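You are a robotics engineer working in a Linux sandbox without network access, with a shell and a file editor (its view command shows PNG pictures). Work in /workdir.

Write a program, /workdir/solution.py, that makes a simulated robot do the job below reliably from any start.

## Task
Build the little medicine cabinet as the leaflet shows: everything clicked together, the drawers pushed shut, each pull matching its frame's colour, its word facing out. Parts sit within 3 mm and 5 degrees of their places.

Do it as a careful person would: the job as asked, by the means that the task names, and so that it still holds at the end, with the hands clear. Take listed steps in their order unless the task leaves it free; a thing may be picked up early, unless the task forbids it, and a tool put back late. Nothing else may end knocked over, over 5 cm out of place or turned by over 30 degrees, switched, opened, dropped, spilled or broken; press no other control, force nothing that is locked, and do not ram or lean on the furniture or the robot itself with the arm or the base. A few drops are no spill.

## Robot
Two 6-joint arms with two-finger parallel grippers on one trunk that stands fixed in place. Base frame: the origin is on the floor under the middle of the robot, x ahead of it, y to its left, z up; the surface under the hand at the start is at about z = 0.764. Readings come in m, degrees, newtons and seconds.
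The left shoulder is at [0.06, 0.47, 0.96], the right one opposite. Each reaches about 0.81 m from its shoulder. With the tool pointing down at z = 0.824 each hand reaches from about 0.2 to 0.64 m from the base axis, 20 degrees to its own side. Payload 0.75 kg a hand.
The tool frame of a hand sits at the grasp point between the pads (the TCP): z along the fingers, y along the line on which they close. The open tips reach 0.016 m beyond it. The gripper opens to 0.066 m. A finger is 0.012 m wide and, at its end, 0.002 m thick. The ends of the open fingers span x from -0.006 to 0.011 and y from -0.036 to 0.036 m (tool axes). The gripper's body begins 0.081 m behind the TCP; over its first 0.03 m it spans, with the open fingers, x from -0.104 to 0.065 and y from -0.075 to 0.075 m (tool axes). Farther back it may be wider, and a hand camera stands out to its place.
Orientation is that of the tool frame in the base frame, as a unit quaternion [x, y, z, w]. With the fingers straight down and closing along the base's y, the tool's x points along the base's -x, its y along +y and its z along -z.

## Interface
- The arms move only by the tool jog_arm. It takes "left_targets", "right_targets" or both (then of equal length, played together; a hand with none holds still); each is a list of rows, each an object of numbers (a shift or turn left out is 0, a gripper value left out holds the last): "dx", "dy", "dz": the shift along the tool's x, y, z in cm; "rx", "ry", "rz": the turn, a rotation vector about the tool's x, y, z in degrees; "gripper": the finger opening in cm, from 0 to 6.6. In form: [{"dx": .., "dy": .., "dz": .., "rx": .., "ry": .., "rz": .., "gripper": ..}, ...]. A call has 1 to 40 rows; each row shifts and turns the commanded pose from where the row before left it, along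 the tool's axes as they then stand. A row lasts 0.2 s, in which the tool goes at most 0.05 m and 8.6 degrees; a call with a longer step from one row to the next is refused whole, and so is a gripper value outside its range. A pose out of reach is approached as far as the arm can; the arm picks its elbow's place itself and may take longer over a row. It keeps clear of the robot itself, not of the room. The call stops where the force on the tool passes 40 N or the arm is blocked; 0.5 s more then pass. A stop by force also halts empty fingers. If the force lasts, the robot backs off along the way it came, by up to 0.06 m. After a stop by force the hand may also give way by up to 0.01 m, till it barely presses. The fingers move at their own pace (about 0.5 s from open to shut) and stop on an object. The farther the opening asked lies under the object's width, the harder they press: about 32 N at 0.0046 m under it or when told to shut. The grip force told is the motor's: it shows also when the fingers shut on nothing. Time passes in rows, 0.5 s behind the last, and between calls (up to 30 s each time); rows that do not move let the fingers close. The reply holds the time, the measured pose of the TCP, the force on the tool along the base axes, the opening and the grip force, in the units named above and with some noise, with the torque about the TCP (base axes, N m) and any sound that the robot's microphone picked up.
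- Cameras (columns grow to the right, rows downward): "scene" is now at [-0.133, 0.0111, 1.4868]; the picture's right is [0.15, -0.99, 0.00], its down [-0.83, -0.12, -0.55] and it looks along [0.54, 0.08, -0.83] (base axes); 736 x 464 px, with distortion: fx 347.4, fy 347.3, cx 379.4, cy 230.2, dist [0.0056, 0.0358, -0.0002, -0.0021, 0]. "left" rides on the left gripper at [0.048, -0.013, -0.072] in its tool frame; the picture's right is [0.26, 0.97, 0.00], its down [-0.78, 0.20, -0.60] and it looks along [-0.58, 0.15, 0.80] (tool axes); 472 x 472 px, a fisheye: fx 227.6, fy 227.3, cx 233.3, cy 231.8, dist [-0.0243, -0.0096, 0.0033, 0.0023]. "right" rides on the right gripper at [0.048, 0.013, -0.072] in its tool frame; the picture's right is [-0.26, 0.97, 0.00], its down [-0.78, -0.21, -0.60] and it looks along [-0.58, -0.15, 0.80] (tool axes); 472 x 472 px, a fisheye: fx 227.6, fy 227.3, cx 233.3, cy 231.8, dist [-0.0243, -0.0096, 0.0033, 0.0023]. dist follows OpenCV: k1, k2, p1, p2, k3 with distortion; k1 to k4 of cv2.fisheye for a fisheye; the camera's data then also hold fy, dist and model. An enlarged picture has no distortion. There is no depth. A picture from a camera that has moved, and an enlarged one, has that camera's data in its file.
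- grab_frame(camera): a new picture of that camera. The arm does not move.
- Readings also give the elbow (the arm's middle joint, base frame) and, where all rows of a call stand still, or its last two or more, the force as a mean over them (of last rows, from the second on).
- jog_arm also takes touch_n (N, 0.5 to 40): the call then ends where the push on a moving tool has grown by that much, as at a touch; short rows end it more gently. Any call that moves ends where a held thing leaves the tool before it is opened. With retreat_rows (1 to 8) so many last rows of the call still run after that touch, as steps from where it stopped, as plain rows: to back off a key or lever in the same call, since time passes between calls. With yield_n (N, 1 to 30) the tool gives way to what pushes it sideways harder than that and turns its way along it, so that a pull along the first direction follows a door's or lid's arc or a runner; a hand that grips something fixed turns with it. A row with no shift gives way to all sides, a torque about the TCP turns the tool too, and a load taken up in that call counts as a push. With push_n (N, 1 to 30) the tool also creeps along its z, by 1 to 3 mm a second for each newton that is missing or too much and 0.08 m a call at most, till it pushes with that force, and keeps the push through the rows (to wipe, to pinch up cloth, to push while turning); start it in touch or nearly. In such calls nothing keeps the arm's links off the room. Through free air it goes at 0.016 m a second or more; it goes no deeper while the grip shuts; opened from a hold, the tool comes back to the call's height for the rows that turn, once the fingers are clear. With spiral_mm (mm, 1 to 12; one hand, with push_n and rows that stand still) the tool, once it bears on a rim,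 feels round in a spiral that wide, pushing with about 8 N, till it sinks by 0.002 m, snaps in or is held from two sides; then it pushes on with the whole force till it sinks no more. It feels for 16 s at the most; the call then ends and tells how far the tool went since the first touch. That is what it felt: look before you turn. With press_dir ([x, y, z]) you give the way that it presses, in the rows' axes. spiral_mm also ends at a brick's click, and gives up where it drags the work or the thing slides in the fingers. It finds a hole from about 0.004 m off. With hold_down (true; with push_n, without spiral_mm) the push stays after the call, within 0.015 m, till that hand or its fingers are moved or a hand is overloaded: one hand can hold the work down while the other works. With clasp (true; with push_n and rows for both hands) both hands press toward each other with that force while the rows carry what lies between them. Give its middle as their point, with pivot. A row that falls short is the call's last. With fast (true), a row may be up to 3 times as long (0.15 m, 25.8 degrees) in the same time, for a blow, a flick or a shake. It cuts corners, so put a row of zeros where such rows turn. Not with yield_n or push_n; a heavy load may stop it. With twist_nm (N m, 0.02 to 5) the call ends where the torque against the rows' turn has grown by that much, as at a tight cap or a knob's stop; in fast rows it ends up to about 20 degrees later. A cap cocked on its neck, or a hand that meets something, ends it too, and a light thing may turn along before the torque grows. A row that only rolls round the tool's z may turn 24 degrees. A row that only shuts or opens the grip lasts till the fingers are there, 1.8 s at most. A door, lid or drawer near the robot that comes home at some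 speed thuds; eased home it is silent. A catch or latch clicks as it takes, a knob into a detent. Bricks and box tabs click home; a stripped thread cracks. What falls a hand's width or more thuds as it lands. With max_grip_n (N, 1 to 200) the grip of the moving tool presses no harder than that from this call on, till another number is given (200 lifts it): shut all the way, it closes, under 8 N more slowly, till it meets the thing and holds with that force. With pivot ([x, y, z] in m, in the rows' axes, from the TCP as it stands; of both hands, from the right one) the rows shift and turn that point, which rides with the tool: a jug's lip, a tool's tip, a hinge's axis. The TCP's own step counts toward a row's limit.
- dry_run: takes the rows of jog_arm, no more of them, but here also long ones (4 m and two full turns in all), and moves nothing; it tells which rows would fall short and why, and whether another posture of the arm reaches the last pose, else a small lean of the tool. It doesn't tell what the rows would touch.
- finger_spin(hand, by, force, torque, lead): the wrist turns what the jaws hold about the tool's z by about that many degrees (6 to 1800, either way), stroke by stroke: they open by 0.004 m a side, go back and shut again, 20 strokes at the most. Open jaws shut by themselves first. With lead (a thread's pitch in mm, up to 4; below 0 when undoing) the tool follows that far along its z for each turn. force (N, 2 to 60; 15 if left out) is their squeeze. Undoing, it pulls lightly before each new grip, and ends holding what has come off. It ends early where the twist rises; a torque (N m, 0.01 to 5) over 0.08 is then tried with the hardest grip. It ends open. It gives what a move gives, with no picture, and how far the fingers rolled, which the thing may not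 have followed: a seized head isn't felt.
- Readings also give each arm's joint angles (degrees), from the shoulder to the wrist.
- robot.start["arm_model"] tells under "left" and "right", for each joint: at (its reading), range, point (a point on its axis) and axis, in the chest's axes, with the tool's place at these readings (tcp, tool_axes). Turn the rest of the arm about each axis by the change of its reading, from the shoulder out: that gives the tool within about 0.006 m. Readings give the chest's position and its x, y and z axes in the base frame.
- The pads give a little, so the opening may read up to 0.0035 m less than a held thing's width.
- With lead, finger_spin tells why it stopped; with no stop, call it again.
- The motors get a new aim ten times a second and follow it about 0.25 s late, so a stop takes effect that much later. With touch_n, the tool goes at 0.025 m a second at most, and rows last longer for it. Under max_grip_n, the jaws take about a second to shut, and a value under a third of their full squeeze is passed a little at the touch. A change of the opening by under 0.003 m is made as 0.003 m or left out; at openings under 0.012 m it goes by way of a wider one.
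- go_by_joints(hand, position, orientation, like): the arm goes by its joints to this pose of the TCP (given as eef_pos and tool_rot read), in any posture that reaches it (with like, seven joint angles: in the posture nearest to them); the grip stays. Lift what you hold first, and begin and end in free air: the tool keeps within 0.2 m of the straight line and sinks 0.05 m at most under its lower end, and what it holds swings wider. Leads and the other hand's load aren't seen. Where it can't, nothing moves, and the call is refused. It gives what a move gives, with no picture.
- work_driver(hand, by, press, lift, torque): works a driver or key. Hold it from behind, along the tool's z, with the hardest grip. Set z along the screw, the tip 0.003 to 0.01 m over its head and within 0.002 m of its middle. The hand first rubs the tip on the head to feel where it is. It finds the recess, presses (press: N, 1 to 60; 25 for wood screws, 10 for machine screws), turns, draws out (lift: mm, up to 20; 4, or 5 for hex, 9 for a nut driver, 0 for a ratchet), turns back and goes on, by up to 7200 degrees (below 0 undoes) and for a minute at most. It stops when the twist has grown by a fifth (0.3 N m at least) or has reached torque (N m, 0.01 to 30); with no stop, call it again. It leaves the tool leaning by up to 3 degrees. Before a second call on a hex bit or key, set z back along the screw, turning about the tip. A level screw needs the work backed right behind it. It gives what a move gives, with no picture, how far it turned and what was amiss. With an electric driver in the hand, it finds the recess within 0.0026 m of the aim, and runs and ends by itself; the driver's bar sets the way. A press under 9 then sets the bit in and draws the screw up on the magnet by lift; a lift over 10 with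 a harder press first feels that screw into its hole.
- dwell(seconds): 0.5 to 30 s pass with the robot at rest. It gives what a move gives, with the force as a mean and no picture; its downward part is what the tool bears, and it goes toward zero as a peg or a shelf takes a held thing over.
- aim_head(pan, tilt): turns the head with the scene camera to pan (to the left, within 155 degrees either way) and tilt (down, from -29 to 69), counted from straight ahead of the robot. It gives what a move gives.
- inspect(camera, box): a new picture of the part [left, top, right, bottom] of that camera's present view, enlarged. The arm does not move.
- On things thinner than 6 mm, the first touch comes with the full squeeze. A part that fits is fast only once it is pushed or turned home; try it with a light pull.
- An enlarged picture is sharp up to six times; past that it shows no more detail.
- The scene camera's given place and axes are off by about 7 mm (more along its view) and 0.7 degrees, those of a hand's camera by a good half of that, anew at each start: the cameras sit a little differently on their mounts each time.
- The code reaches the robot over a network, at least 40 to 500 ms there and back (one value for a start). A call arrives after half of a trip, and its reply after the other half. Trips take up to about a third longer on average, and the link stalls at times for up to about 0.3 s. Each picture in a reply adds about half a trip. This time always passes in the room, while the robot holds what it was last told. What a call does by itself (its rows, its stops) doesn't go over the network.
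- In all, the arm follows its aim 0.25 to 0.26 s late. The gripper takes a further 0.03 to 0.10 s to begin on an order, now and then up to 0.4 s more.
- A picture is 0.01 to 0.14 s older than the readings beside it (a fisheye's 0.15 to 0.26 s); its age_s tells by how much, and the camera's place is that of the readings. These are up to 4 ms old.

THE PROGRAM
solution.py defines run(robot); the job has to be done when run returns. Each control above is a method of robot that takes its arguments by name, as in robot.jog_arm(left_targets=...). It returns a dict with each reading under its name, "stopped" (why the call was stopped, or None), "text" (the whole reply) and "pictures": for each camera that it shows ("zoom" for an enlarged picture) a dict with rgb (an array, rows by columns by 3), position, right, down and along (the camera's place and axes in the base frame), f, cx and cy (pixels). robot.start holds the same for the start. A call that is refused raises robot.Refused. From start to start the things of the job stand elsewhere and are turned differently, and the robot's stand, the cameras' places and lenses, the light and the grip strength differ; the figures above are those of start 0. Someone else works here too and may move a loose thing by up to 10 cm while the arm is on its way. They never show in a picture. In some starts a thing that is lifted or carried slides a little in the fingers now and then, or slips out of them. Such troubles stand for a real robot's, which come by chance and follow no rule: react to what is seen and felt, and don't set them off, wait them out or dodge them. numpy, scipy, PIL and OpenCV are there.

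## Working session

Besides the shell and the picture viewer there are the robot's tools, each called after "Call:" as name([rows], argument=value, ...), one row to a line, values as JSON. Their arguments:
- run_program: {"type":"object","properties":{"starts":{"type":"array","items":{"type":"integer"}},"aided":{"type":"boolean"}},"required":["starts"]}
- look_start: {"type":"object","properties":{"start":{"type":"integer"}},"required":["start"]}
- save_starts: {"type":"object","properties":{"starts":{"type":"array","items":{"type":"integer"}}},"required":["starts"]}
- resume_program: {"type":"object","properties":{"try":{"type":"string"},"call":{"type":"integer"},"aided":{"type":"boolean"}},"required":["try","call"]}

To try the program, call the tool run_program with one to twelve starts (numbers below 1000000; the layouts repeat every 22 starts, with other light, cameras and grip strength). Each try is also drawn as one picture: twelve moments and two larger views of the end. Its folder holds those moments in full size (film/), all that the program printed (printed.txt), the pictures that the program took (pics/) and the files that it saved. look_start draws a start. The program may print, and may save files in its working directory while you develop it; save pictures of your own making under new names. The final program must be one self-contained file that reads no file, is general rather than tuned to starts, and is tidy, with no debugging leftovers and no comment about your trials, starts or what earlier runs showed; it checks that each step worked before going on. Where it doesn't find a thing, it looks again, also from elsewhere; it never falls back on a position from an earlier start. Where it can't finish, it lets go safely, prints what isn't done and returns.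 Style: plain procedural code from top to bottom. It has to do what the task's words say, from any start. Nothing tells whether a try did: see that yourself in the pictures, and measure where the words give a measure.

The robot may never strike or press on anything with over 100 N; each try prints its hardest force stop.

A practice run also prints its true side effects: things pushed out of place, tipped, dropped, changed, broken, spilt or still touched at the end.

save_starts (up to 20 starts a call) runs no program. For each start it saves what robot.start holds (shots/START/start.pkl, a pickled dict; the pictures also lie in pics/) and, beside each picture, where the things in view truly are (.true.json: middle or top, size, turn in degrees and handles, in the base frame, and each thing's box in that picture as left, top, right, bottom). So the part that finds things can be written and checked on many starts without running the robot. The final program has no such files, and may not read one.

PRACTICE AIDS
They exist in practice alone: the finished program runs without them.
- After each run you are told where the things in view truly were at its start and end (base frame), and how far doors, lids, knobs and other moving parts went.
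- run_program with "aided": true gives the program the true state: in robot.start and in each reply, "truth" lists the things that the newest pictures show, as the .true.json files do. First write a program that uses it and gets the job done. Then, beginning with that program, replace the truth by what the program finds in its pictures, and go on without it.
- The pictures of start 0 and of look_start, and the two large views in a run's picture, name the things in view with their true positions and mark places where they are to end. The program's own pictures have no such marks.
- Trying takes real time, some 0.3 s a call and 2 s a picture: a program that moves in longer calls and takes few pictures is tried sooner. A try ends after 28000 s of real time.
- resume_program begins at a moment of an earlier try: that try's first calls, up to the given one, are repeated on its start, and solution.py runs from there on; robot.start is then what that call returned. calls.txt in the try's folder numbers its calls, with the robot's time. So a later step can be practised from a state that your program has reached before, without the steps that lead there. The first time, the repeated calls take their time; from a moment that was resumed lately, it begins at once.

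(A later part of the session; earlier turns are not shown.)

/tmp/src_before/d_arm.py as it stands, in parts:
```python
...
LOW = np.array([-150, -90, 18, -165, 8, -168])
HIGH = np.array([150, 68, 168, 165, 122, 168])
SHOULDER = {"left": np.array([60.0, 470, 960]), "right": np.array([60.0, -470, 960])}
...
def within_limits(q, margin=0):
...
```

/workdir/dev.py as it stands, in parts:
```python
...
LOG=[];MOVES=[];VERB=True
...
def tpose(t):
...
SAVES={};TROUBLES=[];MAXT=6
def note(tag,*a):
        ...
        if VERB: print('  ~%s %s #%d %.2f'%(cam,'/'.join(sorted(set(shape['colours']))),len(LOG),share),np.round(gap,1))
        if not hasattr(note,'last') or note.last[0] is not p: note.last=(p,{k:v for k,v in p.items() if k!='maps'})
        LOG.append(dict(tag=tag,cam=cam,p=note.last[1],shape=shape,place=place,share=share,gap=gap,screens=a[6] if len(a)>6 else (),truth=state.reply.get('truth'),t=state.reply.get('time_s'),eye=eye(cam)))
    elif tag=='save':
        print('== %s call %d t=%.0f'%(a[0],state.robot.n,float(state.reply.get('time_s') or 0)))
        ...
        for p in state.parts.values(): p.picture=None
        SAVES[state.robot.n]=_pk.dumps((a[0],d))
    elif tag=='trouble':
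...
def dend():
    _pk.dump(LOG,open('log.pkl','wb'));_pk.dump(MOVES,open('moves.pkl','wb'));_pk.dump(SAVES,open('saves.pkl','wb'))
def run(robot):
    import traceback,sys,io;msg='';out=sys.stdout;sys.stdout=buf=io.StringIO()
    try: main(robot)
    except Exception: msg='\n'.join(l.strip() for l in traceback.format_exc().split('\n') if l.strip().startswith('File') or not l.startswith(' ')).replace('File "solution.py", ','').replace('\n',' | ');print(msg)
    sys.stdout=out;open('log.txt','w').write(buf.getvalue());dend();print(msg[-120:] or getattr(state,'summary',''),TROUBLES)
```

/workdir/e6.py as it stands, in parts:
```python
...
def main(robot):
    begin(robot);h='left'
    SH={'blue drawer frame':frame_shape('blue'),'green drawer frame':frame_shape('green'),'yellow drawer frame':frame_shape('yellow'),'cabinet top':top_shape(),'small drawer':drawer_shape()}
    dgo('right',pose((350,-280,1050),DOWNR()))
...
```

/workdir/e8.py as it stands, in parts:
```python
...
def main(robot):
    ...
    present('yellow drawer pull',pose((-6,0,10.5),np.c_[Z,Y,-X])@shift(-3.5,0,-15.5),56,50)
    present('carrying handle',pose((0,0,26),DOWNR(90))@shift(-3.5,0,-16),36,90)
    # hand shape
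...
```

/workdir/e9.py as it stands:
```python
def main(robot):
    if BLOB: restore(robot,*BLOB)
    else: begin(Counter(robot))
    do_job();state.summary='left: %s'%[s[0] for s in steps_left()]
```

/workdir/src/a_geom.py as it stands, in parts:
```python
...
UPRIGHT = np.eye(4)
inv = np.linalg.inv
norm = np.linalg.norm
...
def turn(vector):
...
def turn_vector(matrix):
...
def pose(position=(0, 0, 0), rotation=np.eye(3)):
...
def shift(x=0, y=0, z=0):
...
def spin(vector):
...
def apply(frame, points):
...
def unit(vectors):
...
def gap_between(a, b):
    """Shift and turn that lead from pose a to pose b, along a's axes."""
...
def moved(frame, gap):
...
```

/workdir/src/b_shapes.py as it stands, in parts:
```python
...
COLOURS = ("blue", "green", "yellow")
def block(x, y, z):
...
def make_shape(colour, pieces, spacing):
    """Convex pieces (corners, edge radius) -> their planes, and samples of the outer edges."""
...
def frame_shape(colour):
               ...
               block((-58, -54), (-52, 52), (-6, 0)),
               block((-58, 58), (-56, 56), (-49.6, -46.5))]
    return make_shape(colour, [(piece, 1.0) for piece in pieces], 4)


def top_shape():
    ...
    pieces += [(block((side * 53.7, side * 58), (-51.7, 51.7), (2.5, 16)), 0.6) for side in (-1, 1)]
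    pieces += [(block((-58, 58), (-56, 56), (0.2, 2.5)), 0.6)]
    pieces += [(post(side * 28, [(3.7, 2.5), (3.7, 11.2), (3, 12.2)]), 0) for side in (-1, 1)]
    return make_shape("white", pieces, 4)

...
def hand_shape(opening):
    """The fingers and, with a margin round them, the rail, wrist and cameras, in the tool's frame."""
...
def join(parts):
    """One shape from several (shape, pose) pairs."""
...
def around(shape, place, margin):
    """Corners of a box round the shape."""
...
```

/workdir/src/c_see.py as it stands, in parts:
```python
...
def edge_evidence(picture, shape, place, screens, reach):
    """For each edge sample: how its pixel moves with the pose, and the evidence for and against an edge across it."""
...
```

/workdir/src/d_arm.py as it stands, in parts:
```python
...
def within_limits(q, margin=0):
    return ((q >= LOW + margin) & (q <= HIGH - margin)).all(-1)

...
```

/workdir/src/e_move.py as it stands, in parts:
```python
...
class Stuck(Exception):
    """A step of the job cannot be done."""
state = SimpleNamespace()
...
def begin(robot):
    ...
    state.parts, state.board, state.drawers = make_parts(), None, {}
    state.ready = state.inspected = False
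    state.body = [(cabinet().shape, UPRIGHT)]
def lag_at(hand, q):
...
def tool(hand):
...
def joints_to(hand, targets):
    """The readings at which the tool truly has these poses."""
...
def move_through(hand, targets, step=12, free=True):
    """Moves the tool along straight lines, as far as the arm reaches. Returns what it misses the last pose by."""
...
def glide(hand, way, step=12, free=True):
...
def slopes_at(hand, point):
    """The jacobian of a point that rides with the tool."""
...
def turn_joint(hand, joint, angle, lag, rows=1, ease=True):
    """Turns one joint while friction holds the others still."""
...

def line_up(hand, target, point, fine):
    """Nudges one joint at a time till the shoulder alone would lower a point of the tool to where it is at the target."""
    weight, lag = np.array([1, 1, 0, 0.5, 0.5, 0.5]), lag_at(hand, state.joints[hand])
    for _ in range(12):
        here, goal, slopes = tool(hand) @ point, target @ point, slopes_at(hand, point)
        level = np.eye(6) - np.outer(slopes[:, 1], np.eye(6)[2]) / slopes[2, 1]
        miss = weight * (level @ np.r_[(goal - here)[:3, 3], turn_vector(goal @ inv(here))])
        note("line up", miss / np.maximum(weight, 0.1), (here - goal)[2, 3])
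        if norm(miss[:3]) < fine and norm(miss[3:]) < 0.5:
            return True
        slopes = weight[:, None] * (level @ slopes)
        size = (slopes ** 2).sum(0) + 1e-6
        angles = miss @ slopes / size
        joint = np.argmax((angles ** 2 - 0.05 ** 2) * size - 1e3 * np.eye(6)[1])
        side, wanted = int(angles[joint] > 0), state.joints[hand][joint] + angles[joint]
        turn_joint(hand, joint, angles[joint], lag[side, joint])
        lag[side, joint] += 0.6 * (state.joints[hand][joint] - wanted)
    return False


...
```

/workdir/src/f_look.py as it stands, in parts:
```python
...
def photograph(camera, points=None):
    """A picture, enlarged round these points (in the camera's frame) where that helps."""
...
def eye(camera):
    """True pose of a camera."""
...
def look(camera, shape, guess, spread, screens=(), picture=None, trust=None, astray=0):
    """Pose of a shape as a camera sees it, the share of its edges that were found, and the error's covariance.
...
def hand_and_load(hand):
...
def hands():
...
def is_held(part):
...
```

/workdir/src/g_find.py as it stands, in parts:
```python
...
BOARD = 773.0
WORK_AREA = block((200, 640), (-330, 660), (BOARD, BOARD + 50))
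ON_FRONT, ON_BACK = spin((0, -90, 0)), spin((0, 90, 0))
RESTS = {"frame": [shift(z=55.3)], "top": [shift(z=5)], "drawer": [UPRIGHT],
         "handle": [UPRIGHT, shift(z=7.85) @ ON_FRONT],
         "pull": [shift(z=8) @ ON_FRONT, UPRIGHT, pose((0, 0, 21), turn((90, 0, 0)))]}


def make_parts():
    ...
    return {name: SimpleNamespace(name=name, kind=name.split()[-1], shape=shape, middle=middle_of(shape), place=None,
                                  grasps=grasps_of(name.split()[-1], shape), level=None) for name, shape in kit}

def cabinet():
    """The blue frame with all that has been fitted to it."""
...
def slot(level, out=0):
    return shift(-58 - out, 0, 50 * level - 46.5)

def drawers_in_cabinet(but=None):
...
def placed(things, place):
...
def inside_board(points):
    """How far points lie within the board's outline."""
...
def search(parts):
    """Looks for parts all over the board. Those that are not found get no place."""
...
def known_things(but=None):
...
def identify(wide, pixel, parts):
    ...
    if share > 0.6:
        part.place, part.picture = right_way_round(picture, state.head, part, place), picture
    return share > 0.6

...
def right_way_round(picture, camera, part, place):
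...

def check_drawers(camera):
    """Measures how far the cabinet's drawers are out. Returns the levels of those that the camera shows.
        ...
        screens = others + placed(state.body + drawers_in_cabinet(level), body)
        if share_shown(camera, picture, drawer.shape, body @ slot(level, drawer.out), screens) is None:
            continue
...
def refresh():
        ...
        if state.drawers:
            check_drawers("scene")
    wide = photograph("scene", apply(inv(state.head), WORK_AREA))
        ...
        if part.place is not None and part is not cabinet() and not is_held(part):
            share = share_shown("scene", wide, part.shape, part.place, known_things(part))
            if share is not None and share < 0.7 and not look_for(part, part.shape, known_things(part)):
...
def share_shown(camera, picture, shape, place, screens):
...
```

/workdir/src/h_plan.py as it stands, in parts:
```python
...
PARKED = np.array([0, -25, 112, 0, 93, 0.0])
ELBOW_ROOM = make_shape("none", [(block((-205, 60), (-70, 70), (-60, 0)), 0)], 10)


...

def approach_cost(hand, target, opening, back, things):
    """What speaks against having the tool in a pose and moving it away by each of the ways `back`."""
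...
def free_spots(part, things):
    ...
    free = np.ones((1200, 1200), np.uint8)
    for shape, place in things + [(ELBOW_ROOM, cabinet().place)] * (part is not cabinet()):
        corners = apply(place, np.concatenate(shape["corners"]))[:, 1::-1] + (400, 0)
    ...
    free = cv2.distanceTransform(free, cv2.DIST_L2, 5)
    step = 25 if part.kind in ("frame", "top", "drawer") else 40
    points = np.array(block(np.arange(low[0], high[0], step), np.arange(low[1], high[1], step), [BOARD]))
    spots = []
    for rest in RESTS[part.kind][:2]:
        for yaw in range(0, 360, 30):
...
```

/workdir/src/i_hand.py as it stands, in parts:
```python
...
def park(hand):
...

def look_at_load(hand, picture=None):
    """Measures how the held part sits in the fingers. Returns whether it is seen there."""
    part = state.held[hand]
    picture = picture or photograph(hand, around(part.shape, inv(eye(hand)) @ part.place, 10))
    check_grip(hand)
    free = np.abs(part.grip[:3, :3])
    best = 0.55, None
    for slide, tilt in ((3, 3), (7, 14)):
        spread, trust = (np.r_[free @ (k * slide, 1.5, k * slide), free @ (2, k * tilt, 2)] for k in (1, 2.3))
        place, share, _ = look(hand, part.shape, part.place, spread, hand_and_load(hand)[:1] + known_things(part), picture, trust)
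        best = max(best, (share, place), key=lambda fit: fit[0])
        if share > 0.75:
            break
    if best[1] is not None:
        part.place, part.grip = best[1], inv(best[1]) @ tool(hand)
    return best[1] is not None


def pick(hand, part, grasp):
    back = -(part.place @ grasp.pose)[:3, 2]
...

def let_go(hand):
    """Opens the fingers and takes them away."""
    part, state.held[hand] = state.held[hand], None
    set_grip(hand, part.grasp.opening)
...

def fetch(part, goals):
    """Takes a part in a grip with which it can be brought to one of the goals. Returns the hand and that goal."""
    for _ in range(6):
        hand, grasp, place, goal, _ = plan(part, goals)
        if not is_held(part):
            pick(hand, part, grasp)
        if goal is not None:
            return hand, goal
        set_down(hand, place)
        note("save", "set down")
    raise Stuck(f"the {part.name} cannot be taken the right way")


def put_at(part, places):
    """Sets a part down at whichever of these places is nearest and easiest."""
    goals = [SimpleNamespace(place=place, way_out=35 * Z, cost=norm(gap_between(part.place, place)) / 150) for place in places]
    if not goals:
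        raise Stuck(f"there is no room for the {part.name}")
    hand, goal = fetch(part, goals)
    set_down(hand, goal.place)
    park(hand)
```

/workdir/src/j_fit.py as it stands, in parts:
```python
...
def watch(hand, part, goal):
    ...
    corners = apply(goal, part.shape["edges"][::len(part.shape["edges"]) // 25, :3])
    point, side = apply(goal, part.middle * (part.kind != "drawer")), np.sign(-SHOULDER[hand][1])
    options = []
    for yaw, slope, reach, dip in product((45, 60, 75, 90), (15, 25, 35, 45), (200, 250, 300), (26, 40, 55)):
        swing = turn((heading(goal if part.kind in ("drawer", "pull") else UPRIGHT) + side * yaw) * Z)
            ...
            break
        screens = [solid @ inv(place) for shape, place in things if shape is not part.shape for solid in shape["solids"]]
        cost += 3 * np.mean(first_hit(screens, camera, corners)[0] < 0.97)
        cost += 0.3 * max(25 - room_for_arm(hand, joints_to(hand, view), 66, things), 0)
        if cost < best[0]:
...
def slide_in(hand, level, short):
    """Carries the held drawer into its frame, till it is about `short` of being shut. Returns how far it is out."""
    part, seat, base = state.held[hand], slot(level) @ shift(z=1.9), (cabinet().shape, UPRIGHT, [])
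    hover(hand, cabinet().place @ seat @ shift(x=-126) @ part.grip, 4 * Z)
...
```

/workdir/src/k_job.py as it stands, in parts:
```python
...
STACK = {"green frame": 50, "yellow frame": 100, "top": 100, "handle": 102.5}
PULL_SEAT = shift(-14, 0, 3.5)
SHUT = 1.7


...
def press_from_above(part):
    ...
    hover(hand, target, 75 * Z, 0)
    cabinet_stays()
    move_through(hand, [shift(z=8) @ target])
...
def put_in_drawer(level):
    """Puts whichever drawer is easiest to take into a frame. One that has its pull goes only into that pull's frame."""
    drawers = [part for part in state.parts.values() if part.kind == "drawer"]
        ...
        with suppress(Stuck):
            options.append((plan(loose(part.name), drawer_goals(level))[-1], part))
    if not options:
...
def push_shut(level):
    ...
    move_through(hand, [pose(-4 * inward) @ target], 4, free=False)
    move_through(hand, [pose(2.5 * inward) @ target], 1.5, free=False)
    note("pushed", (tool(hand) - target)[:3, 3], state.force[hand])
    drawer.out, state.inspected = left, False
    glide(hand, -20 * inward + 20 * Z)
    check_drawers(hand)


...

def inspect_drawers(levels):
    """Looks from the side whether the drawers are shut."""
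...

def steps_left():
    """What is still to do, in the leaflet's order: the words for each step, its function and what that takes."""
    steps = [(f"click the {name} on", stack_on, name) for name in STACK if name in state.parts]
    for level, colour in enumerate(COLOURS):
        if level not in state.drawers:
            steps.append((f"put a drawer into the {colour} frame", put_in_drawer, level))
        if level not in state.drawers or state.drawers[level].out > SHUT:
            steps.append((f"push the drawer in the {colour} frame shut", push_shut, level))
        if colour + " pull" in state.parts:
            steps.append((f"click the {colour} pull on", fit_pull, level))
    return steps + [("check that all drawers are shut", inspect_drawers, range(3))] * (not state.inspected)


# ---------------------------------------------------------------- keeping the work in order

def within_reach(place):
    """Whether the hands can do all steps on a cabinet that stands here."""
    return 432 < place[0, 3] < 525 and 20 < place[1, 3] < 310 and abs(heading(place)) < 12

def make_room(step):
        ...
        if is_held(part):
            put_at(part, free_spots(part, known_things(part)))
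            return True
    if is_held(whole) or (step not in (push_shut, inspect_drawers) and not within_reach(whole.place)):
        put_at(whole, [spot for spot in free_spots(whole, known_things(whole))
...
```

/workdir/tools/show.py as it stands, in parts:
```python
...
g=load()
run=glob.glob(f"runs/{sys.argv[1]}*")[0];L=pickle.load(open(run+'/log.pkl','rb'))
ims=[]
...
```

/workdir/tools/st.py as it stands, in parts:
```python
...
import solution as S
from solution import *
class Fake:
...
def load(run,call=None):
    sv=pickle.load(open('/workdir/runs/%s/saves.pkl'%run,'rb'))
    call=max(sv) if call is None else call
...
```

```bash
cd /workdir && cp -r src /tmp/src_029 && cat > /tmp/e2.py <<'EOF'
import sys; sys.path.insert(0,'tools')
from ed import *
# shapes
sub('src/b_shapes.py','''               block((-58, 58), (-56, 56), (-49.6, -46.5))]
''','''               block((-58, 58), (-56, 56), (-49.6, -46.5))]
    pieces += [block((-53.7, 53.7), (-51.7, 51.7), (-55.1, -49.6))] * (colour != "blue")
''','''    pieces += [(block((-58, 58), (-56, 56), (0.2, 2.5)), 0.6)]
''','''    pieces += [(block((-58, 58), (-56, 56), (0.2, 2.5)), 0.6), (block((-53.7, 53.7), (-51.7, 51.7), (-5, 0.2)), 1.0)]
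''')
# line up
func('src/e_move.py','line_up','''def line_up(hand, target, point, fine):
    """Nudges one joint at a time till the shoulder alone would lower a point of the tool to where it is at the target."""
    weight, lag = np.array([1, 1, 0, 0.5, 0.5, 0.5]), lag_at(hand, state.joints[hand])
    for count in range(14):
        here, goal, slopes = tool(hand) @ point, target @ point, slopes_at(hand, point)
        level = np.eye(6) - np.outer(slopes[:, 1], np.eye(6)[2]) / slopes[2, 1]
        miss = weight * (level @ np.r_[(goal - here)[:3, 3], turn_vector(goal @ inv(here))])
        note("line up", miss / np.maximum(weight, 0.1), (here - goal)[2, 3])
        slopes = weight[:, None] * (level @ slopes)
        size = (slopes ** 2).sum(0) + 1e-6
        angles = miss @ slopes / size
        gains = (angles ** 2 - 0.05 ** 2) * size - 1e3 * np.eye(6)[1]
        if norm(miss[:3]) < fine and gains.max() < 0.1 + 0.03 * count:
            return
        joint = gains.argmax()
        side, wanted = int(angles[joint] > 0), state.joints[hand][joint] + angles[joint]
        turn_joint(hand, joint, angles[joint], lag[side, joint])
        lag[side, joint] += 0.6 * (state.joints[hand][joint] - wanted)
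''')
# drawers
sub('src/g_find.py','50 * level - 46.5)','50 * level - 46.9)')
func('src/g_find.py','check_drawers','''def check_drawers():
    """Measures how far the cabinet's drawers are out. One that is found lying elsewhere becomes a loose part again."""
    whole = cabinet()
    picture = photograph("scene", apply(inv(state.head), around(whole.shape, whole.place, 25)))
    others = known_things(whole) + hands()
    body = look("scene", join(state.body), whole.place, (2, 2, 2, 0.1, 0.1, 0.5),
                others + placed(drawers_in_cabinet(), whole.place), picture, (5, 5, 5, 0.03, 0.03, 2))[0]
    for level, drawer in sorted(state.drawers.items(), reverse=True):
        screens = others + placed(state.body + drawers_in_cabinet(level), body)
        best = 0.5, None
        for out in (drawer.out, *range(0, 110, 12)):
            sag = 0.2 + max(out - 25, 0) / 8
            leeway = np.array([5, 1, sag, 0.2, sag, 0.6])
            place, share, _ = look("scene", drawer.shape, body @ slot(level, out), leeway, screens, picture, leeway)
            best = max(best, (share, -gap_between(body @ slot(level), place)[0]), key=lambda fit: fit[0])
            if share > 0.7:
                break
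        note("drawer", level, *best)
        if best[1] is not None:
            drawer.out = max(best[1], 0)
        elif not any(other.out > 10 for other in state.drawers.values() if other is not drawer):
            search([drawer])
            if drawer.place is not None:
                state.parts[drawer.name] = state.drawers.pop(level)
    note("truth", "small drawer", "blue drawer frame")
    whole.shape = join(state.body + drawers_in_cabinet())
''')
sub('src/g_find.py','check_drawers("scene")','check_drawers()')
func('src/g_find.py','share_shown','''def share_shown(picture, shape, place, screens):
    """The share of a shape's edges that a picture of the head's camera shows in place, or None if the shape is hidden."""
    to_camera = inv(state.head)
    found = edge_evidence(picture, shape, to_camera @ place, placed(screens, to_camera), 3)
    if found is None or found[2].sum() < 30:
        return None
    note("there", shape["colours"][0], (found[1].max(1) > 0.2).sum() / found[2].sum())
    return (found[1].max(1) > 0.2).sum() / found[2].sum()
''')
sub('src/g_find.py','share_shown("scene", wide,','share_shown(wide,',
 '''        part.place, part.picture = right_way_round(picture, state.head, part, place), picture
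''','''        part.place = right_way_round(picture, state.head, part, place)
        part.picture = {key: value for key, value in picture.items() if key != "maps"}
''',
'grasps=grasps_of(name.split()[-1], shape), level=None)','grasps=grasps_of(name.split()[-1], shape), level=None, pushes=0)')
sub('src/e_move.py','state.ready = state.inspected = False','state.ready = False')
# load
func('src/i_hand.py','look_at_load','''def look_at_load(hand, picture=None):
    """Measures how the held part sits in the fingers. Returns whether it is seen there."""
    part = state.held[hand]
    picture = picture or photograph(hand, around(part.shape, inv(eye(hand)) @ part.place, 10))
    check_grip(hand)
    free = np.abs(part.grip[:3, :3])
    best = 0.5, None
    for slide, tilt, leeway in ((2, 1, 0.8), (3, 3, 2.3), (7, 14, 2.3)):
        spread = np.r_[free @ (slide, 1.5, slide), free @ (1, tilt, 1)]
        screens = hand_and_load(hand)[:1] + known_things(part)
        place, share, _ = look(hand, part.shape, part.place, spread, screens, picture, leeway * spread)
        if share > best[0] + 0.05:
            best = share, place
        if best[0] > (0.88 if tilt == 1 else 0.75):
            break
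    if best[1] is not None:
        part.place, part.grip = best[1], inv(best[1]) @ tool(hand)
    return best[1] is not None
''')
# watch, sight
sub('src/j_fit.py','''        screens = [solid @ inv(place) for shape, place in things if shape is not part.shape for solid in shape["solids"]]
''','''        screens = [solid @ inv(place) for shape, place in things if shape is not part.shape for solid in shape["solids"]]
        screens += [solid @ inv(view) for solid in hand_shape(66)["solids"][:4]]
''','(200, 250, 300), (26, 40, 55))','(200, 250, 300), (26, 40, 55, 68))')
func('src/j_fit.py','sight','''def fused(views, prior):
    """The pose that agrees best with several (share, pose, covariance) and, weakly, with a prior one."""
    information, pull = np.diag(np.repeat((6.0, 5.0), 3) ** -2), np.zeros(6)
    for _, seen, doubt in views.values():
        information, pull = information + inv(doubt), pull + inv(doubt) @ gap_between(prior, seen)
    return moved(prior, inv(information) @ pull)


def sight(hand, cameras, goal, seat, base):
    """Corrects the pose that the held part is to get, and its grip, from how the cameras see it beside its base.

    cameras: for each, where on the cabinet it last saw the seat.
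    base: the shape that has the seat, its place on the cabinet, and the cabinet's other pieces.
    """
    part = state.held[hand]
    shape, base_seat, others = base
    points = np.r_[around(part.shape, part.place, 10), around(part.shape, goal, 20)]
    pictures = {camera: photograph(camera, None if camera == hand else apply(inv(eye(camera)), points)) for camera in cameras}
    check_grip(hand)
    if hand in cameras:
        look_at_load(hand, pictures[hand])
        cameras[hand] = inv(cabinet().place) @ goal
    prior, views = inv(goal) @ part.place, {}
    for spread, (camera, picture) in product(((5, 4), (2, 1.5)), pictures.items()):
        seen_goal = cabinet().place @ cameras[camera]
        seen = part.place if camera == hand else seen_goal @ fused(views, prior)
        screens = placed(others, seen_goal @ inv(seat))
        screens += hand_and_load(hand)[:1] if camera == hand else [(hand_shape(round(state.gap[hand])), seen @ part.grip)]
        found, base_share, base_doubt = look(camera, shape, seen_goal @ inv(seat) @ base_seat, (spread[0], 1),
                                             screens + [(part.shape, seen)], picture, (6, 1.5))
        if base_share < 0.5:
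            continue
        found_goal = found @ inv(base_seat) @ seat
        cameras[camera] = inv(cabinet().place) @ found_goal
        if camera == hand:
            seen, share, part_doubt = look(camera, part.shape, seen, (0.5, 1), screens + [(shape, found)], picture, (2, 1))
        else:
            seen, share, part_doubt = look(camera, part.shape, found_goal @ inv(seen_goal) @ seen, spread,
                                           screens + [(shape, found)], picture, (6, 5))
        if share < 0.6 or (camera in views and share + base_share < views[camera][0] - 0.05):
            continue
        ray = np.r_[seen[:3, :3].T @ unit((seen - eye(camera))[:3, 3]), 0, 0, 0]
        doubt = about_point(part_doubt, part.shape, UPRIGHT) + about_point(base_doubt, shape, inv(seen) @ found)
        doubt += np.diag(np.repeat((0.2, 0.3 + 1.2 * (camera == hand)), 3) ** 2) + np.outer(ray, ray) * 2.5 ** 2
        views[camera] = share + base_share, inv(found_goal) @ seen, doubt
        note("sight", camera, gap_between(UPRIGHT, views[camera][1]), np.sqrt(np.diag(doubt)))
    if not views:
        raise Stuck(f"the place for the {part.name} is not seen")
    relative = fused(views, prior)
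    note("relative", gap_between(UPRIGHT, relative), list(views))
    held = pose(rotation=goal[:3, :3] @ relative[:3, :3])
    held[:3, 3] = (tool(hand) - held @ part.grip)[:3, 3]
    part.place, part.grip = held, inv(held) @ tool(hand)
    return held @ inv(relative)
''')
sub('src/j_fit.py','slot(level) @ shift(z=1.9)','slot(level) @ shift(z=2.3)',
'''    point, side = apply(goal, part.middle * (part.kind != "drawer"))''','''    point, side = apply(goal, part.middle)''') if False else sub('src/j_fit.py','slot(level) @ shift(z=1.9)','slot(level) @ shift(z=2.3)')
# job
sub('src/k_job.py','''    move_through(hand, [pose(2.5 * inward) @ target], 1.5, free=False)
    note("pushed", (tool(hand) - target)[:3, 3], state.force[hand])
    drawer.out, state.inspected = left, False
    glide(hand, -20 * inward + 20 * Z)
    check_drawers(hand)
''','''    move_through(hand, [pose(2 * inward) @ target], 0.7, free=False)
    note("pushed", (tool(hand) - target)[:3, 3], state.force[hand])
    drawer.out, drawer.pushes = left, drawer.pushes + 1
    glide(hand, -6 * inward, 0.5, free=False)
    glide(hand, -15 * inward + 20 * Z)
''','''    let_go(hand)
    check_drawers(hand)
''','''    let_go(hand)
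''','SHUT = 1.7\n','','step not in (push_shut, inspect_drawers)','step is not push_shut')
func('src/k_job.py','inspect_drawers','')
func('src/k_job.py','steps_left','''def steps_left():
    """What is still to do, in the leaflet's order: the words for each step, its function and what that takes.

    Work on one drawer shakes the others, so all are pushed right home at the end, the upper ones first.
    """
    steps = [(f"click the {name} on", stack_on, name) for name in STACK if name in state.parts]
    pushes = [(f"push the drawer in the {colour} frame shut", push_shut, level) for level, colour in enumerate(COLOURS)]
    for level, colour in enumerate(COLOURS):
        bare = colour + " pull" in state.parts
        if level not in state.drawers:
            steps.append((f"put a drawer into the {colour} frame", put_in_drawer, level))
        if level not in state.drawers or state.drawers[level].out > (3 if bare else 8):
            steps.append(pushes[level])
        if bare:
            steps.append((f"click the {colour} pull on", fit_pull, level))
    return steps + [pushes[level] for level, drawer in sorted(state.drawers.items(), reverse=True)
                    if drawer.out > min(1.2 + 0.3 * drawer.pushes, 2.6) and pushes[level] not in steps]
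''')
# dev: stream the log to disk
sub('dev.py','''        if not hasattr(note,'last') or note.last[0] is not p: note.last=(p,{k:v for k,v in p.items() if k!='maps'})
        LOG.append(dict(tag=tag,cam=cam,p=note.last[1],shape=shape,place=place,share=share,gap=gap,screens=a[6] if len(a)>6 else (),truth=state.reply.get('truth'),t=state.reply.get('time_s'),eye=eye(cam)))
''','''        if not hasattr(note,'last'): note.last=[None,0];note.f=open('log.stream','wb')
        fresh=note.last[0] is not p['rgb'];note.last[0]=p['rgb']
        small=lambda s:{k:(v.astype(np.float32) if k=='edges' else v) for k,v in s.items() if k in('solids','colours','edges','corners')}
        LOG.append(note.f.tell())
        if fresh: note.last[1]=LOG[-1]
        _pk.dump(dict(tag=tag,cam=cam,p={k:v for k,v in p.items() if k!='maps'} if fresh else note.last[1],shape=small(shape),place=place,share=share,gap=gap,screens=[({k:s[k] for k in('solids','colours')},q) for s,q in (a[6] if len(a)>6 else ())],truth=state.reply.get('truth'),t=state.reply.get('time_s'),eye=eye(cam)),note.f);note.f.flush()
''','''        SAVES[state.robot.n]=_pk.dumps((a[0],d))''','''        with open('saves.stream','ab') as f: _pk.dump((state.robot.n,_pk.dumps((a[0],d))),f)''',
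'''_pk.dump(LOG,open('log.pkl','wb'));_pk.dump(MOVES,open('moves.pkl','wb'));_pk.dump(SAVES,open('saves.pkl','wb'))''','''_pk.dump(LOG,open('log.idx','wb'));_pk.dump(MOVES,open('moves.pkl','wb'))''',
'''sys.stdout=buf=io.StringIO()''','''sys.stdout=buf=open('log.txt','w',buffering=1)''',
'''sys.stdout=out;open('log.txt','w').write(buf.getvalue());dend();print(msg[-120:] or getattr(state,'summary',''),TROUBLES)''',
'''import resource;print('cpu',_time.process_time(),'maxrss',resource.getrusage(0).ru_maxrss//1000);sys.stdout=out;dend();print(msg[-70:] or getattr(state,'summary',''),list(dict.fromkeys(TROUBLES)))''')
EOF
python3 /tmp/e2.py && cat tools/res.py && grep -n "def load" -A6 tools/dv.py | head -12
```

```text
"python3 tools/res.py RUN call -> writes blob.py for resume; no args: none"
import sys,glob,pickle,zlib,base64
if len(sys.argv)<2: open('blob.py','w').write('BLOB=None\n')
else:
    run=glob.glob(f'runs/{sys.argv[1]}_*')[0] if '_' not in sys.argv[1] else 'runs/'+sys.argv[1];S=pickle.load(open(run+'/saves.pkl','rb'));n=int(sys.argv[2])
    open('blob.py','w').write('BLOB=(%r,%d)\n'%(base64.b64encode(zlib.compress(S[n])).decode(),n));print(run,n)
5:def load(*names):
6-    g={}
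7-    for f in sorted(glob.glob('/workdir/src/*.py')):
8-        if not names or os.path.basename(f)[0] in names: exec(compile(open(f).read(),f,'exec'),g)
9-    return g
10-import numpy as np,cv2
11-def draw(g,p,sh,P,screens=(),im=None,z=1):
```

```bash
cd /workdir && cat > /tmp/e3.py <<'EOF'
import sys; sys.path.insert(0,'tools')
from ed import *
func('src/h_plan.py','strain','''def strain(hand, tools, margin=5):
    """How awkward it is for an arm to have its tool in these poses."""
    q = joints_to(hand, tools)
    tight = np.maximum((15, 15, 25, 25, 22, 25) - np.minimum(q - LOW, HIGH - q), 0) / 20
    cost = (tight ** 2).sum(-1) + (q[..., 3] / 130) ** 2 + (q[..., 5] / 260) ** 2 + 1.5 * (1 + tools[..., 2, 2])
    body = np.concatenate(hand_shape(56)["corners"][4:]) @ np.swapaxes(tools[..., :3, :3], -1, -2) + tools[..., None, :3, 3]
    clear = np.minimum(body[..., 2].min(-1) - BOARD, room_over_stand(body)) > margin
    return np.where(within_limits(q, margin) & clear, cost, np.inf)
''')
func('src/h_plan.py','approach_cost','''def approach_cost(hand, target, opening, back, things, margin=5):
    """What speaks against having the tool in a pose and moving it away by each of the ways `back`."""
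    q = joints_to(hand, np.array([pose(way) @ target for way in [0 * Z] + back]))
    if not within_limits(q, margin - 3).all():
        return np.inf
    room = min(room_for_arm(hand, angles, opening, things) for angles in q)
    return np.inf if room < 0.6 * margin else 0.1 * max(12 - room, 0)
''')
sub('src/h_plan.py','''things + [(ELBOW_ROOM, cabinet().place)] * (part is not cabinet()):''','things:',
'ELBOW_ROOM = make_shape("none", [(block((-205, 60), (-70, 70), (-60, 0)), 0)], 10)\n','',
'step = 25 if part.kind in ("frame", "top", "drawer") else 40','step = 20 if part.kind in ("frame", "top", "drawer") else 35')
func('src/h_plan.py','plan','''def route_for(part, goals, moves, margin):
    """The cheapest way to bring a part to one of the goals in so many moves, setting it down between them.

    Returns its cost and, for each move, the hand, the grasp and the place or goal that the part goes to.
    """
    things = known_things(part)
    grasps = part.grasps + [SimpleNamespace(**{**vars(part.grasp), "pose": part.grip}) for _ in range(is_held(part))]
    holds = [(hand, grasp) for hand in SHOULDER for grasp in grasps]
    places = np.array([part.place] + [goal.place for goal in goals] + (free_spots(part, things) if moves > 1 else []))
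    margins = np.r_[3, np.full(len(places) - 1, margin)]
    cost = np.array([strain(hand, places @ grasp.pose, margins) + grasp.cost for hand, grasp in holds]).T
    is_goal = (np.arange(len(places)) - 1) // len(goals) == 0
    cost[is_goal] += [[goal.cost] for goal in goals]
    checked = set()
    if is_held(part):
        cost[0] = [0 if state.held[hand] is part and grasp is grasps[-1] else np.inf for hand, grasp in holds]
        checked.add((0, cost[0].argmin()))
    for _ in range(2500):
        value, choices = np.where(is_goal, 0.0, np.inf), []
        for _ in range(moves):
            onward = cost + value[:, None]
            total = cost + onward.min(0)
            choices.append((total.argmin(1), onward.argmin(0)))
            whole_cost, value = total[0].min(), np.r_[np.inf, np.where(is_goal, np.inf, total.min(1))[1:]]
        if whole_cost == np.inf:
            break
        stops, here = [], 0
        for hold_from, place_for in choices[::-1]:
            hold = hold_from[here]
            stops += [(here, hold), (place_for[hold], hold)]
            here = place_for[hold]
        if checked.issuperset(stops):
            note("plan", part.name, moves, margin, whole_cost, len(checked), [(holds[h][0], np.int32((places[p] @ holds[h][1].pose)[:3, 3]).tolist(), np.int32(joints_to(holds[h][0], places[p] @ holds[h][1].pose)).tolist()) for p, h in stops])
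            return whole_cost + 5 * moves, [(*holds[hold], goals[index - 1] if is_goal[index] else places[index])
                                            for index, hold in stops[1::2]]
        for index, hold in set(stops) - checked:
            checked.add((index, hold))
            hand, grasp = holds[hold]
            target = places[index] @ grasp.pose
            way_out = goals[index - 1].way_out if is_goal[index] else 35 * Z
            back = [-30 * target[:3, 2], way_out / 2, way_out]
            cost[index, hold] += approach_cost(hand, target, grasp.opening, back, things, margins[index])
    return np.inf, None


def plan(part, goals, promised=1):
    """The shortest route for a part. Moves that lie ahead get wider margins, as a part never lands just as planned.

    promised: the moves that were left of the last route.
    """
    for moves, margin in [(moves, 3.5 if moves <= promised else 7) for moves in (1, 2, 3)] + [(2, 3.5), (3, 3.5), (4, 3.5)]:
        cost, route = route_for(part, goals, moves, margin)
        if route:
            return cost, route
    raise Stuck(f"no way is found to take the {part.name} to its place")
''')
sub('src/d_arm.py','return ((q >= LOW + margin) & (q <= HIGH - margin)).all(-1)','return np.minimum(q - LOW, HIGH - q).min(-1) >= margin')
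func('src/i_hand.py','fetch','''def fetch(part, goals):
    """Takes a part in a grip with which it can be brought to one of the goals. Returns the hand and that goal."""
    later = []
    for _ in range(5):
        (hand, grasp, place), *later = plan(part, goals, max(len(later), 1))[1]
        if not is_held(part):
            pick(hand, part, grasp)
        if not later:
            return hand, place
        set_down(hand, place)
        note("save", "set down")
    raise Stuck(f"the {part.name} cannot be taken the right way")
''')
sub('src/k_job.py','drawer_goals(level))[-1], part)','drawer_goals(level))[0], part)',
'''PULL_SEAT = shift(-14, 0, 3.5)
''','''PULL_SEAT = shift(-14, 0, 3.5)
ELBOW_ROOM = make_shape("none", [(block((-205, 60), (-70, 70), (-60, 0)), 0)], 10)
''')
s=open('src/k_job.py').read()
s=s.replace('put_at(part, free_spots(part, known_things(part)))','put_at(part, free_spots(part, known_things(part) + [(ELBOW_ROOM, whole.place)]))')
open('src/k_job.py','w').write(s)
EOF
python3 /tmp/e3.py && cat > tools/res.py <<'EOF'
"python3 tools/res.py RUN_startN call -> writes blob.py for resume; no args: none"
import sys,glob,pickle,zlib,base64,os
def saves(run):
    run='/workdir/runs/'+run
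    if os.path.exists(run+'/saves.pkl'): return pickle.load(open(run+'/saves.pkl','rb'))
    S={};f=open(run+'/saves.stream','rb')
    while True:
        try: n,b=pickle.load(f);S[n]=b
        except Exception: return S
class Log:
    def __init__(s,run):
        run=run if '/' in run else '/workdir/runs/'+run
        s.f=open(run+'/log.stream','rb')
        if os.path.exists(run+'/log.idx'): s.idx=pickle.load(open(run+'/log.idx','rb'))
        else:
            s.idx=[]
            while True:
                k=s.f.tell()
                try: pickle.load(s.f);s.idx.append(k)
                except Exception: break
    def __len__(s): return len(s.idx)
    def at(s,k): s.f.seek(k);return pickle.load(s.f)
    def __getitem__(s,i):
        r=s.at(s.idx[i]);r['key']=r['p'] if isinstance(r['p'],int) else s.idx[i]
        if isinstance(r['p'],int): r['p']=s.at(r['p'])['p']
        r['shape']['edges']=r['shape']['edges'].astype(float);return r
def log(run):
    run=run if '/' in run else '/workdir/runs/'+run
    return pickle.load(open(run+'/log.pkl','rb')) if os.path.exists(run+'/log.pkl') else Log(run)
if __name__=='__main__':
    if len(sys.argv)<2: open('blob.py','w').write('BLOB=None\n')
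    else:
        n=int(sys.argv[2]);open('blob.py','w').write('BLOB=(%r,%d)\n'%(base64.b64encode(zlib.compress(saves(sys.argv[1])[n])).decode(),n));print(sys.argv[1],n)
EOF
sed -i "s|sv=pickle.load(open('/workdir/runs/%s/saves.pkl'%run,'rb'))|sv=saves(run)|; s|^from solution import \*|from solution import *\nfrom res import saves,log|" tools/st.py
sed -i "s|L=pickle.load(open(run+'/log.pkl','rb'))|from res import log;L=log(run)|" tools/show.py
./mk.sh blob.py e9.py && python3 tools/names.py | grep -v 'unused local' && cat > /tmp/t1.py <<'EOF'
import sys;sys.path.insert(0,'/workdir/tools')
from st import *
def T(name,goals):
    t=time.time()
    try: plan(state.parts[name],goals)
    except Stuck as e: print(e)
    print('  %.1fs'%(time.time()-t))
load('029_start10')
T('top',[SimpleNamespace(place=cabinet().place@shift(z=100)@spin(y*Z),way_out=35*Z,cost=0) for y in(0,180)])
for run,call in(('029_start4',None),('029_start8',335),('029_start12',None)):
    load(run,call);p=state.parts['blue pull']
    if is_held(p):
        print('held',gap_between(p.grasp.pose,p.grip))
        T('blue pull',[SimpleNamespace(place=s,way_out=35*Z,cost=0) for s in free_spots(p,known_things(p)+[(ELBOW_ROOM,cabinet().place)])])
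    else: T('blue pull',[SimpleNamespace(place=cabinet().place@slot(0)@PULL_SEAT,way_out=35*Z,cost=0)])
import resource;print(resource.getrusage(0).ru_maxrss//1000)
EOF
python3 /tmp/t1.py | cut -c1-420
```

```text
unused globals ['ON_BACK', 'SAVES', 'run', 'tpose', 'tr']
  . plan top 2 7 0.88 67 [('right', [430, -34, 801], [45, 50, 60, 10, 57, -47]), ('right', [247, 96, 801], [69, 53, 55, 4, 56, -21]), ('left', [247, 92, 800], [-62, 29, 100, 2, 50, 25]), ('left', [394, 109, 950], [-46, 30, 66, 2, 83, 42])]
  1.5s
  . plan blue pull 3 3.5 8.11 722 [('right', [382, -76, 792], [51, 43, 74, -2, 61, -87]), ('right', [442, -53, 793], [47, 56, 49, -2, 73, 135]), ('left', [431, -50, 788], [-64, 63, 47, 45, 58, 91]), ('left', [401, 296, 794], [-48, 28, 124, 76, 49, -145]), ('left', [414, 303, 794], [-10, 47, 80, -29, 91, 147]), ('left', [361, 120, 806], [-65, 31, 112, 78, 44, -131])]
  16.0s
  . plan blue pull 3 3.5 7.32 820 [('right', [487, -184, 794], [27, 38, 87, 22, 44, -60]), ('right', [481, -13, 794], [51, 60, 44, -17, 64, 62]), ('left', [470, -13, 788], [-59, 57, 57, 45, 50, 92]), ('left', [335, 262, 794], [-61, 27, 127, 64, 52, -148]), ('left', [348, 269, 794], [-15, 39, 99, -36, 79, 151]), ('left', [360, 131, 806], [-64, 29, 117, 80, 40, -133])]
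  18.2s
held [ 6.63 -0.01  6.69 -9.96 -6.35 -4.17]
no way is found to take the blue pull to its place
  6.8s
175
```

```bash
cd /workdir && cat > /tmp/e4.py <<'EOF'
import sys; sys.path.insert(0,'tools')
from ed import *
sub('src/g_find.py','''ON_FRONT, ON_BACK = spin((0, -90, 0)), spin((0, 90, 0))
RESTS = {"frame": [shift(z=55.3)], "top": [shift(z=5)], "drawer": [UPRIGHT],
         "handle": [UPRIGHT, shift(z=7.85) @ ON_FRONT],
         "pull": [shift(z=8) @ ON_FRONT, UPRIGHT, pose((0, 0, 21), turn((90, 0, 0)))]}
''','''ON_FRONT, ON_BACK, ON_SIDE = spin((0, -90, 0)), spin((0, 90, 0)), spin((90, 0, 0))
RESTS = {"frame": [shift(z=55.3)], "top": [shift(z=5)], "drawer": [UPRIGHT],
         "handle": [UPRIGHT, shift(z=7.85) @ ON_FRONT],
         "pull": [shift(z=8) @ ON_FRONT, UPRIGHT, shift(z=21) @ ON_SIDE]}
SET_DOWN = {**RESTS, "pull": RESTS["pull"][:2] + [shift(z=8) @ ON_BACK]}
''')
sub('src/h_plan.py','for rest in RESTS[part.kind][:2]:','for rest in SET_DOWN[part.kind]:')
func('src/i_hand.py','put_at','''def put_at(part, places):
    """Sets a part down at whichever of these places is nearest and easiest.

    A part that sits askew in the fingers may have to be let go a little above the board.
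    """
    goals = [SimpleNamespace(place=shift(z=height) @ place, way_out=35 * Z,
                             cost=norm(gap_between(part.place, place)) / 150 + height)
             for place in places for height in (0, 6, 14)[:1 + 2 * is_held(part)]]
    if not goals:
        raise Stuck(f"there is no room for the {part.name}")
    hand, goal = fetch(part, goals)
    set_down(hand, goal.place)
    park(hand)
''')
sub('src/k_job.py','''    """Puts whichever drawer is easiest to take into a frame. One that has its pull goes only into that pull's frame."""''',
'''    """Puts a drawer into a frame, first one that lies in the way on the right. One that has its pull goes into that pull's frame."""''',
'drawer_goals(level))[0], part)','drawer_goals(level))[0] + part.place[1, 3] / 30, part)')
EOF
python3 /tmp/e4.py && ./mk.sh blob.py e9.py && ls shots/3 shots/3/pics && cat > tools/kin.py <<'EOF'
import sys;sys.path.insert(0,'/workdir/tools')
from st import *
import json,glob
S.note=lambda *a:None
def setup(n,seed):
    rng=np.random.default_rng(seed*100+n)
    T={}
    for f in glob.glob(f'/workdir/shots/{n}/**/*scene*.true.json',recursive=True):
        d=json.load(open(f));d=d if isinstance(d,list) else d.get('things') or d.get('truth')
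    state.parts=make_parts();state.held={h:None for h in SHOULDER};state.drawers={};state.body=[(cabinet().shape,UPRIGHT)]
    state.errors={h:np.r_[rng.normal(size=6)*(.7,.5,.5,2,1,2),rng.normal(size=2)*8,0] for h in SHOULDER}
    names=iter(('first','second','third'))
    for t in d:
        nm=t['name'];k={'cabinet top':'top','carrying handle':'handle'}.get(nm) or (next(names)+' drawer' if nm=='small drawer' else nm.replace(' drawer ',' '))
        if 'board' in nm: c=np.array(t['centre'])*1000;state.board=np.array([[c[0]+a,c[1]+b,BOARD] for a,b in((-172,-378),(172,-378),(172,378),(-172,378))])
        if k in state.parts:
            P=tpose(t);state.parts[k].place=P
    if seed:
        for _ in range(200):
            p=list(state.parts.values())[rng.integers(11)];a=rng.uniform(0,6.3);P=shift(*(rng.uniform(50,100)*np.array([np.cos(a),np.sin(a)])))@p.place@pose(p.middle)
            P=pose(P[:3,3],turn(rng.uniform(-25,25)*Z)@P[:3,:3])@pose(-p.middle)
            if room_for(p.shape,P,known_things(p))>4 and inside_board(apply(P,p.middle))>30: p.place=P;return p.name
    return ''
def pick(hand,part,grasp): part.grasp=grasp;part.grip=grasp.pose;state.held[hand]=part;out.append(hand[0])
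def set_down(hand,place):
    p=state.held[hand];state.held[hand]=None;p.place=pose(np.r_[rng.normal(size=2)*2,0])@place@pose(p.middle)@pose(rotation=place[:3,:3].T@turn(rng.normal()*1.5*Z)@place[:3,:3])@pose(-p.middle)
def drop_in(hand,seat,base):
    state.snapped=True;cabinet().place=cabinet().place@shift(rng.uniform(0,6),rng.normal()*2)@spin(rng.normal()*.7*Z)
    if state.held[hand].kind in('frame','top'):
        state.held[hand].place=cabinet().place@seat
        if fingertip_pose(apply(cabinet().place@seat,(0,0,-46.5 if state.held[hand].kind=='frame' else 2.5)),-Z,60)[0] is None: out.append('!PRESS')
def let_go(hand): state.held[hand]=None
no=lambda *a,**k:None
S.pick=pick;S.set_down=set_down;S.drop_in=drop_in;S.let_go=let_go;S.slide_in=lambda h,l,s:s
for k in('park','hover','cabinet_stays','move_through','glide'): setattr(S,k,no)
state.force={h:0 for h in SHOULDER};state.joints={h:PARKED for h in SHOULDER}
for seed in eval(sys.argv[2]):
  for n in eval(sys.argv[1]):
    rng=np.random.default_rng(n);t=time.time();out=[];mv=setup(n,seed)
    if any(p.place is None for p in state.parts.values()): print(n,'incomplete');continue
    for i in range(30):
        if not steps_left(): break
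        words,step,what=steps_left()[0];out.append(' '+{stack_on:'',put_in_drawer:'D',push_shut:'s',fit_pull:'P'}[step]+str(what)[0]+':')
        try:
            if make_room(step): out.append('(room)')
            else: step(what)
        except Stuck as e: out.append(' FAIL '+str(e));break
    print(n,seed,mv,''.join(o for o in out if not o.startswith(' s')),'%.0fs'%(time.time()-t),flush=True)
EOF
export OMP_NUM_THREADS=1 OPENBLAS_NUM_THREADS=1; (timeout 560 python3 tools/kin.py "(4,8,10,14,15,0,1,2,3,5)" "(0,)" > /tmp/k1.txt 2>&1 &  timeout 560 python3 tools/kin.py "(6,7,9,11,12,13,16,17,18,19)" "(0,)" > /tmp/k2.txt 2>&1; wait); cat /tmp/k1.txt /tmp/k2.txt | cut -c1-200
```

```text
shots/3:
pics
start.pkl

shots/3/pics:
000_left.json
000_left.png
000_left.true.json
000_right.json
000_right.png
000_right.true.json
000_scene.json
000_scene.png
000_scene.true.json
4 0   g:l y:l t:r h:rl D0:r P0: FAIL no way is found to take the blue pull to its place 35s
8 0   g:l y:l t:rr h:rl D0:l P0: FAIL no way is found to take the blue pull to its place 36s
10 0   g:l y:l t: FAIL no way is found to take the top to its place 40s
14 0   g:l y:l t:r h:rl D0:l P0: FAIL no way is found to take the blue pull to its place 32s
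15 0   g:l y:l t:r h:rl D0:l P0: FAIL no way is found to take the blue pull to its place 37s
0 0   g:l y:l t:l h:rl D0:l P0: FAIL no way is found to take the blue pull to its place 43s
1 0   g:l y:l t:l h:rl D0:l P0: FAIL no way is found to take the blue pull to its place 37s
2 0   g:l y:l t:l h:rl D0:l P0: FAIL no way is found to take the blue pull to its place 42s
3 0   g:l y:l t:l h:rl D0:l P0: FAIL no way is found to take the blue pull to its place 46s
5 0   g:l y:l t:l h:rl D0:l P0: FAIL no way is found to take the blue pull to its place 48s
6 0   g:l y:l t:l h:rl D0:l P0: FAIL no way is found to take the blue pull to its place 40s
7 0   g:l y:l t:l h:rl D0:l P0: FAIL no way is found to take the blue pull to its place 41s
9 0   g:l y:l t:l h:rl D0:l P0: FAIL no way is found to take the blue pull to its place 40s
11 0   g:l y:l t:l h:rl D0:l P0: FAIL no way is found to take the blue pull to its place 37s
12 0   g:l y:l t:l h:rl D0:l P0: FAIL no way is found to take the blue pull to its place 36s
13 0   g:l y:l t:l h:rl D0:l P0: FAIL no way is found to take the blue pull to its place 40s
16 0   g:l y:l t:l h:rl D0:l P0: FAIL no way is found to take the blue pull to its place 41s
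17 0   g:l y:l t:l h:rl D0:l P0: FAIL no way is found to take the blue pull to its place 38s
18 0   g:l y:l t:l h:rl D0:l P0: FAIL no way is found to take the blue pull to its place 41s
19 0   g:l y:l t:l h:rl D0:l P0: FAIL no way is found to take the blue pull to its place 38s
```

```bash
cd /workdir && cat > /tmp/t1.py <<'EOF'
import sys;sys.argv=['','()','()'];exec(open('/workdir/tools/kin.py').read())
rng=np.random.default_rng(0);out=[];setup(0,0)
for i in range(6):
    words,step,what=steps_left()[0];step(what)
p=state.parts['blue pull'];print(p.place,state.drawers[0].out,steps_left()[0][0])
goal=cabinet().place@slot(0)@PULL_SEAT;things=known_things(p)
for g in p.grasps:
    t=goal@g.pose
    for hand in SHOULDER:
        s=strain(hand,t,3.5)
        if np.isfinite(s) and t[2,0]*0==0:
            r=room_for_arm(hand,joints_to(hand,t),g.opening,things)
            if r>-3: print(hand,g.width,t[:3,2],np.round(s,1),np.round(r,1),np.int32(joints_to(hand,t)),approach_cost(hand,t,g.opening,[-30*t[:3,2],17*Z,35*Z],things,3.5))
EOF
python3 /tmp/t1.py
```

```text
[[ -0.     0.97   0.26 271.28]
 [ -0.    -0.26   0.97 -86.14]
 [  1.     0.     0.   781.  ]
 [  0.     0.     0.     1.  ]] 0 click the blue pull on
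left 42 [ 0.67 -0.01 -0.74] 0.9 -2.6 [-56  21 130  88  34  43] inf
left 42 [ 0.67 -0.01 -0.74] 1.1 -1.0 [ -55   21  129   87   33 -134] inf
```

```bash
cd /workdir && sed -i "s/^            else: step(what)/            else: step(what);cabinet().shape=join(state.body+drawers_in_cabinet())/" tools/kin.py && sed -i 's/;step(what)$/;step(what);cabinet().shape=join(state.body+drawers_in_cabinet())/; s/s=strain(hand,t,3.5)/s=strain(hand,t,0)/' /tmp/t1.py && python3 /tmp/t1.py | tail -n +5;  cat >> /tmp/t1.py <<'EOF'
for a in range(30,62,4):
  for side in(-1,1):
    t=goal@grasp_at((0,0,10.6),turn(-a*Y)@-Z,side*Y,3);sh=hand_shape(56)
    print(a,side,'things %.1f'%room_for(sh,t,things),'board %.1f'%(apply(t,np.concatenate(sh['corners'][2:]))[:,2].min()-BOARD),'stand %.1f'%room_over_stand(apply(t,sh['edges'][:,:3])),np.int32(joints_to('left',t)))
EOF
python3 /tmp/t1.py | tail -16
```

```text
left 42 [ 0.74 -0.01 -0.67] 1.1 4.8 [-58  24 131  97  40  32] inf
left 42 [ 0.74 -0.01 -0.67] 1.4 5.5 [ -58   23  131   96   39 -146] 0.6540522205046955
left 42 [ 0.67 -0.01 -0.74] 0.9 4.6 [-56  21 130  88  34  43] 0.7394688359202348
left 42 [ 0.67 -0.01 -0.74] 1.1 0.8 [ -55   21  129   87   33 -134] inf
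left 42 [ 0.34 -0.   -0.94] 0.3 -0.1 [-46  19 119  29  30 108] inf
30 -1 things 4.4 board 43.0 stand 26.5 [-51  19 125  57  27  77]
30 1 things -19.9 board 45.0 stand 81.9 [-50  19 124  56  27 -99]
34 -1 things 4.5 board 40.8 stand 20.7 [-52  19 127  69  28  65]
34 1 things -13.5 board 43.0 stand 77.4 [ -52   19  126   68   28 -112]
38 -1 things 4.5 board 34.9 stand 11.4 [-54  20 128  79  30  53]
38 1 things -6.6 board 40.9 stand 69.8 [ -53   20  127   78   30 -124]
42 -1 things 4.6 board 24.4 stand 8.2 [-56  21 130  88  34  43]
42 1 things 0.8 board 37.9 stand 60.7 [ -55   21  129   87   33 -134]
46 -1 things 4.7 board 13.8 stand 5.9 [-57  23 131  94  37  35]
46 1 things 5.4 board 31.0 stand 51.4 [ -57   22  130   94   37 -142]
50 -1 things 4.9 board 3.4 stand 4.5 [-59  24 132 100  42  28]
50 1 things 5.5 board 24.1 stand 45.3 [ -58   24  131   99   41 -149]
54 -1 things 5.0 board -7.1 stand 4.1 [-61  26 132 103  46  23]
54 1 things 5.6 board 17.1 stand 34.5 [ -60   25  132  103   46 -154]
58 -1 things 5.2 board -17.3 stand 4.6 [-62  29 133 106  51  18]
58 1 things 5.8 board 10.2 stand 26.8 [ -61   28  133  106   51 -159]
```

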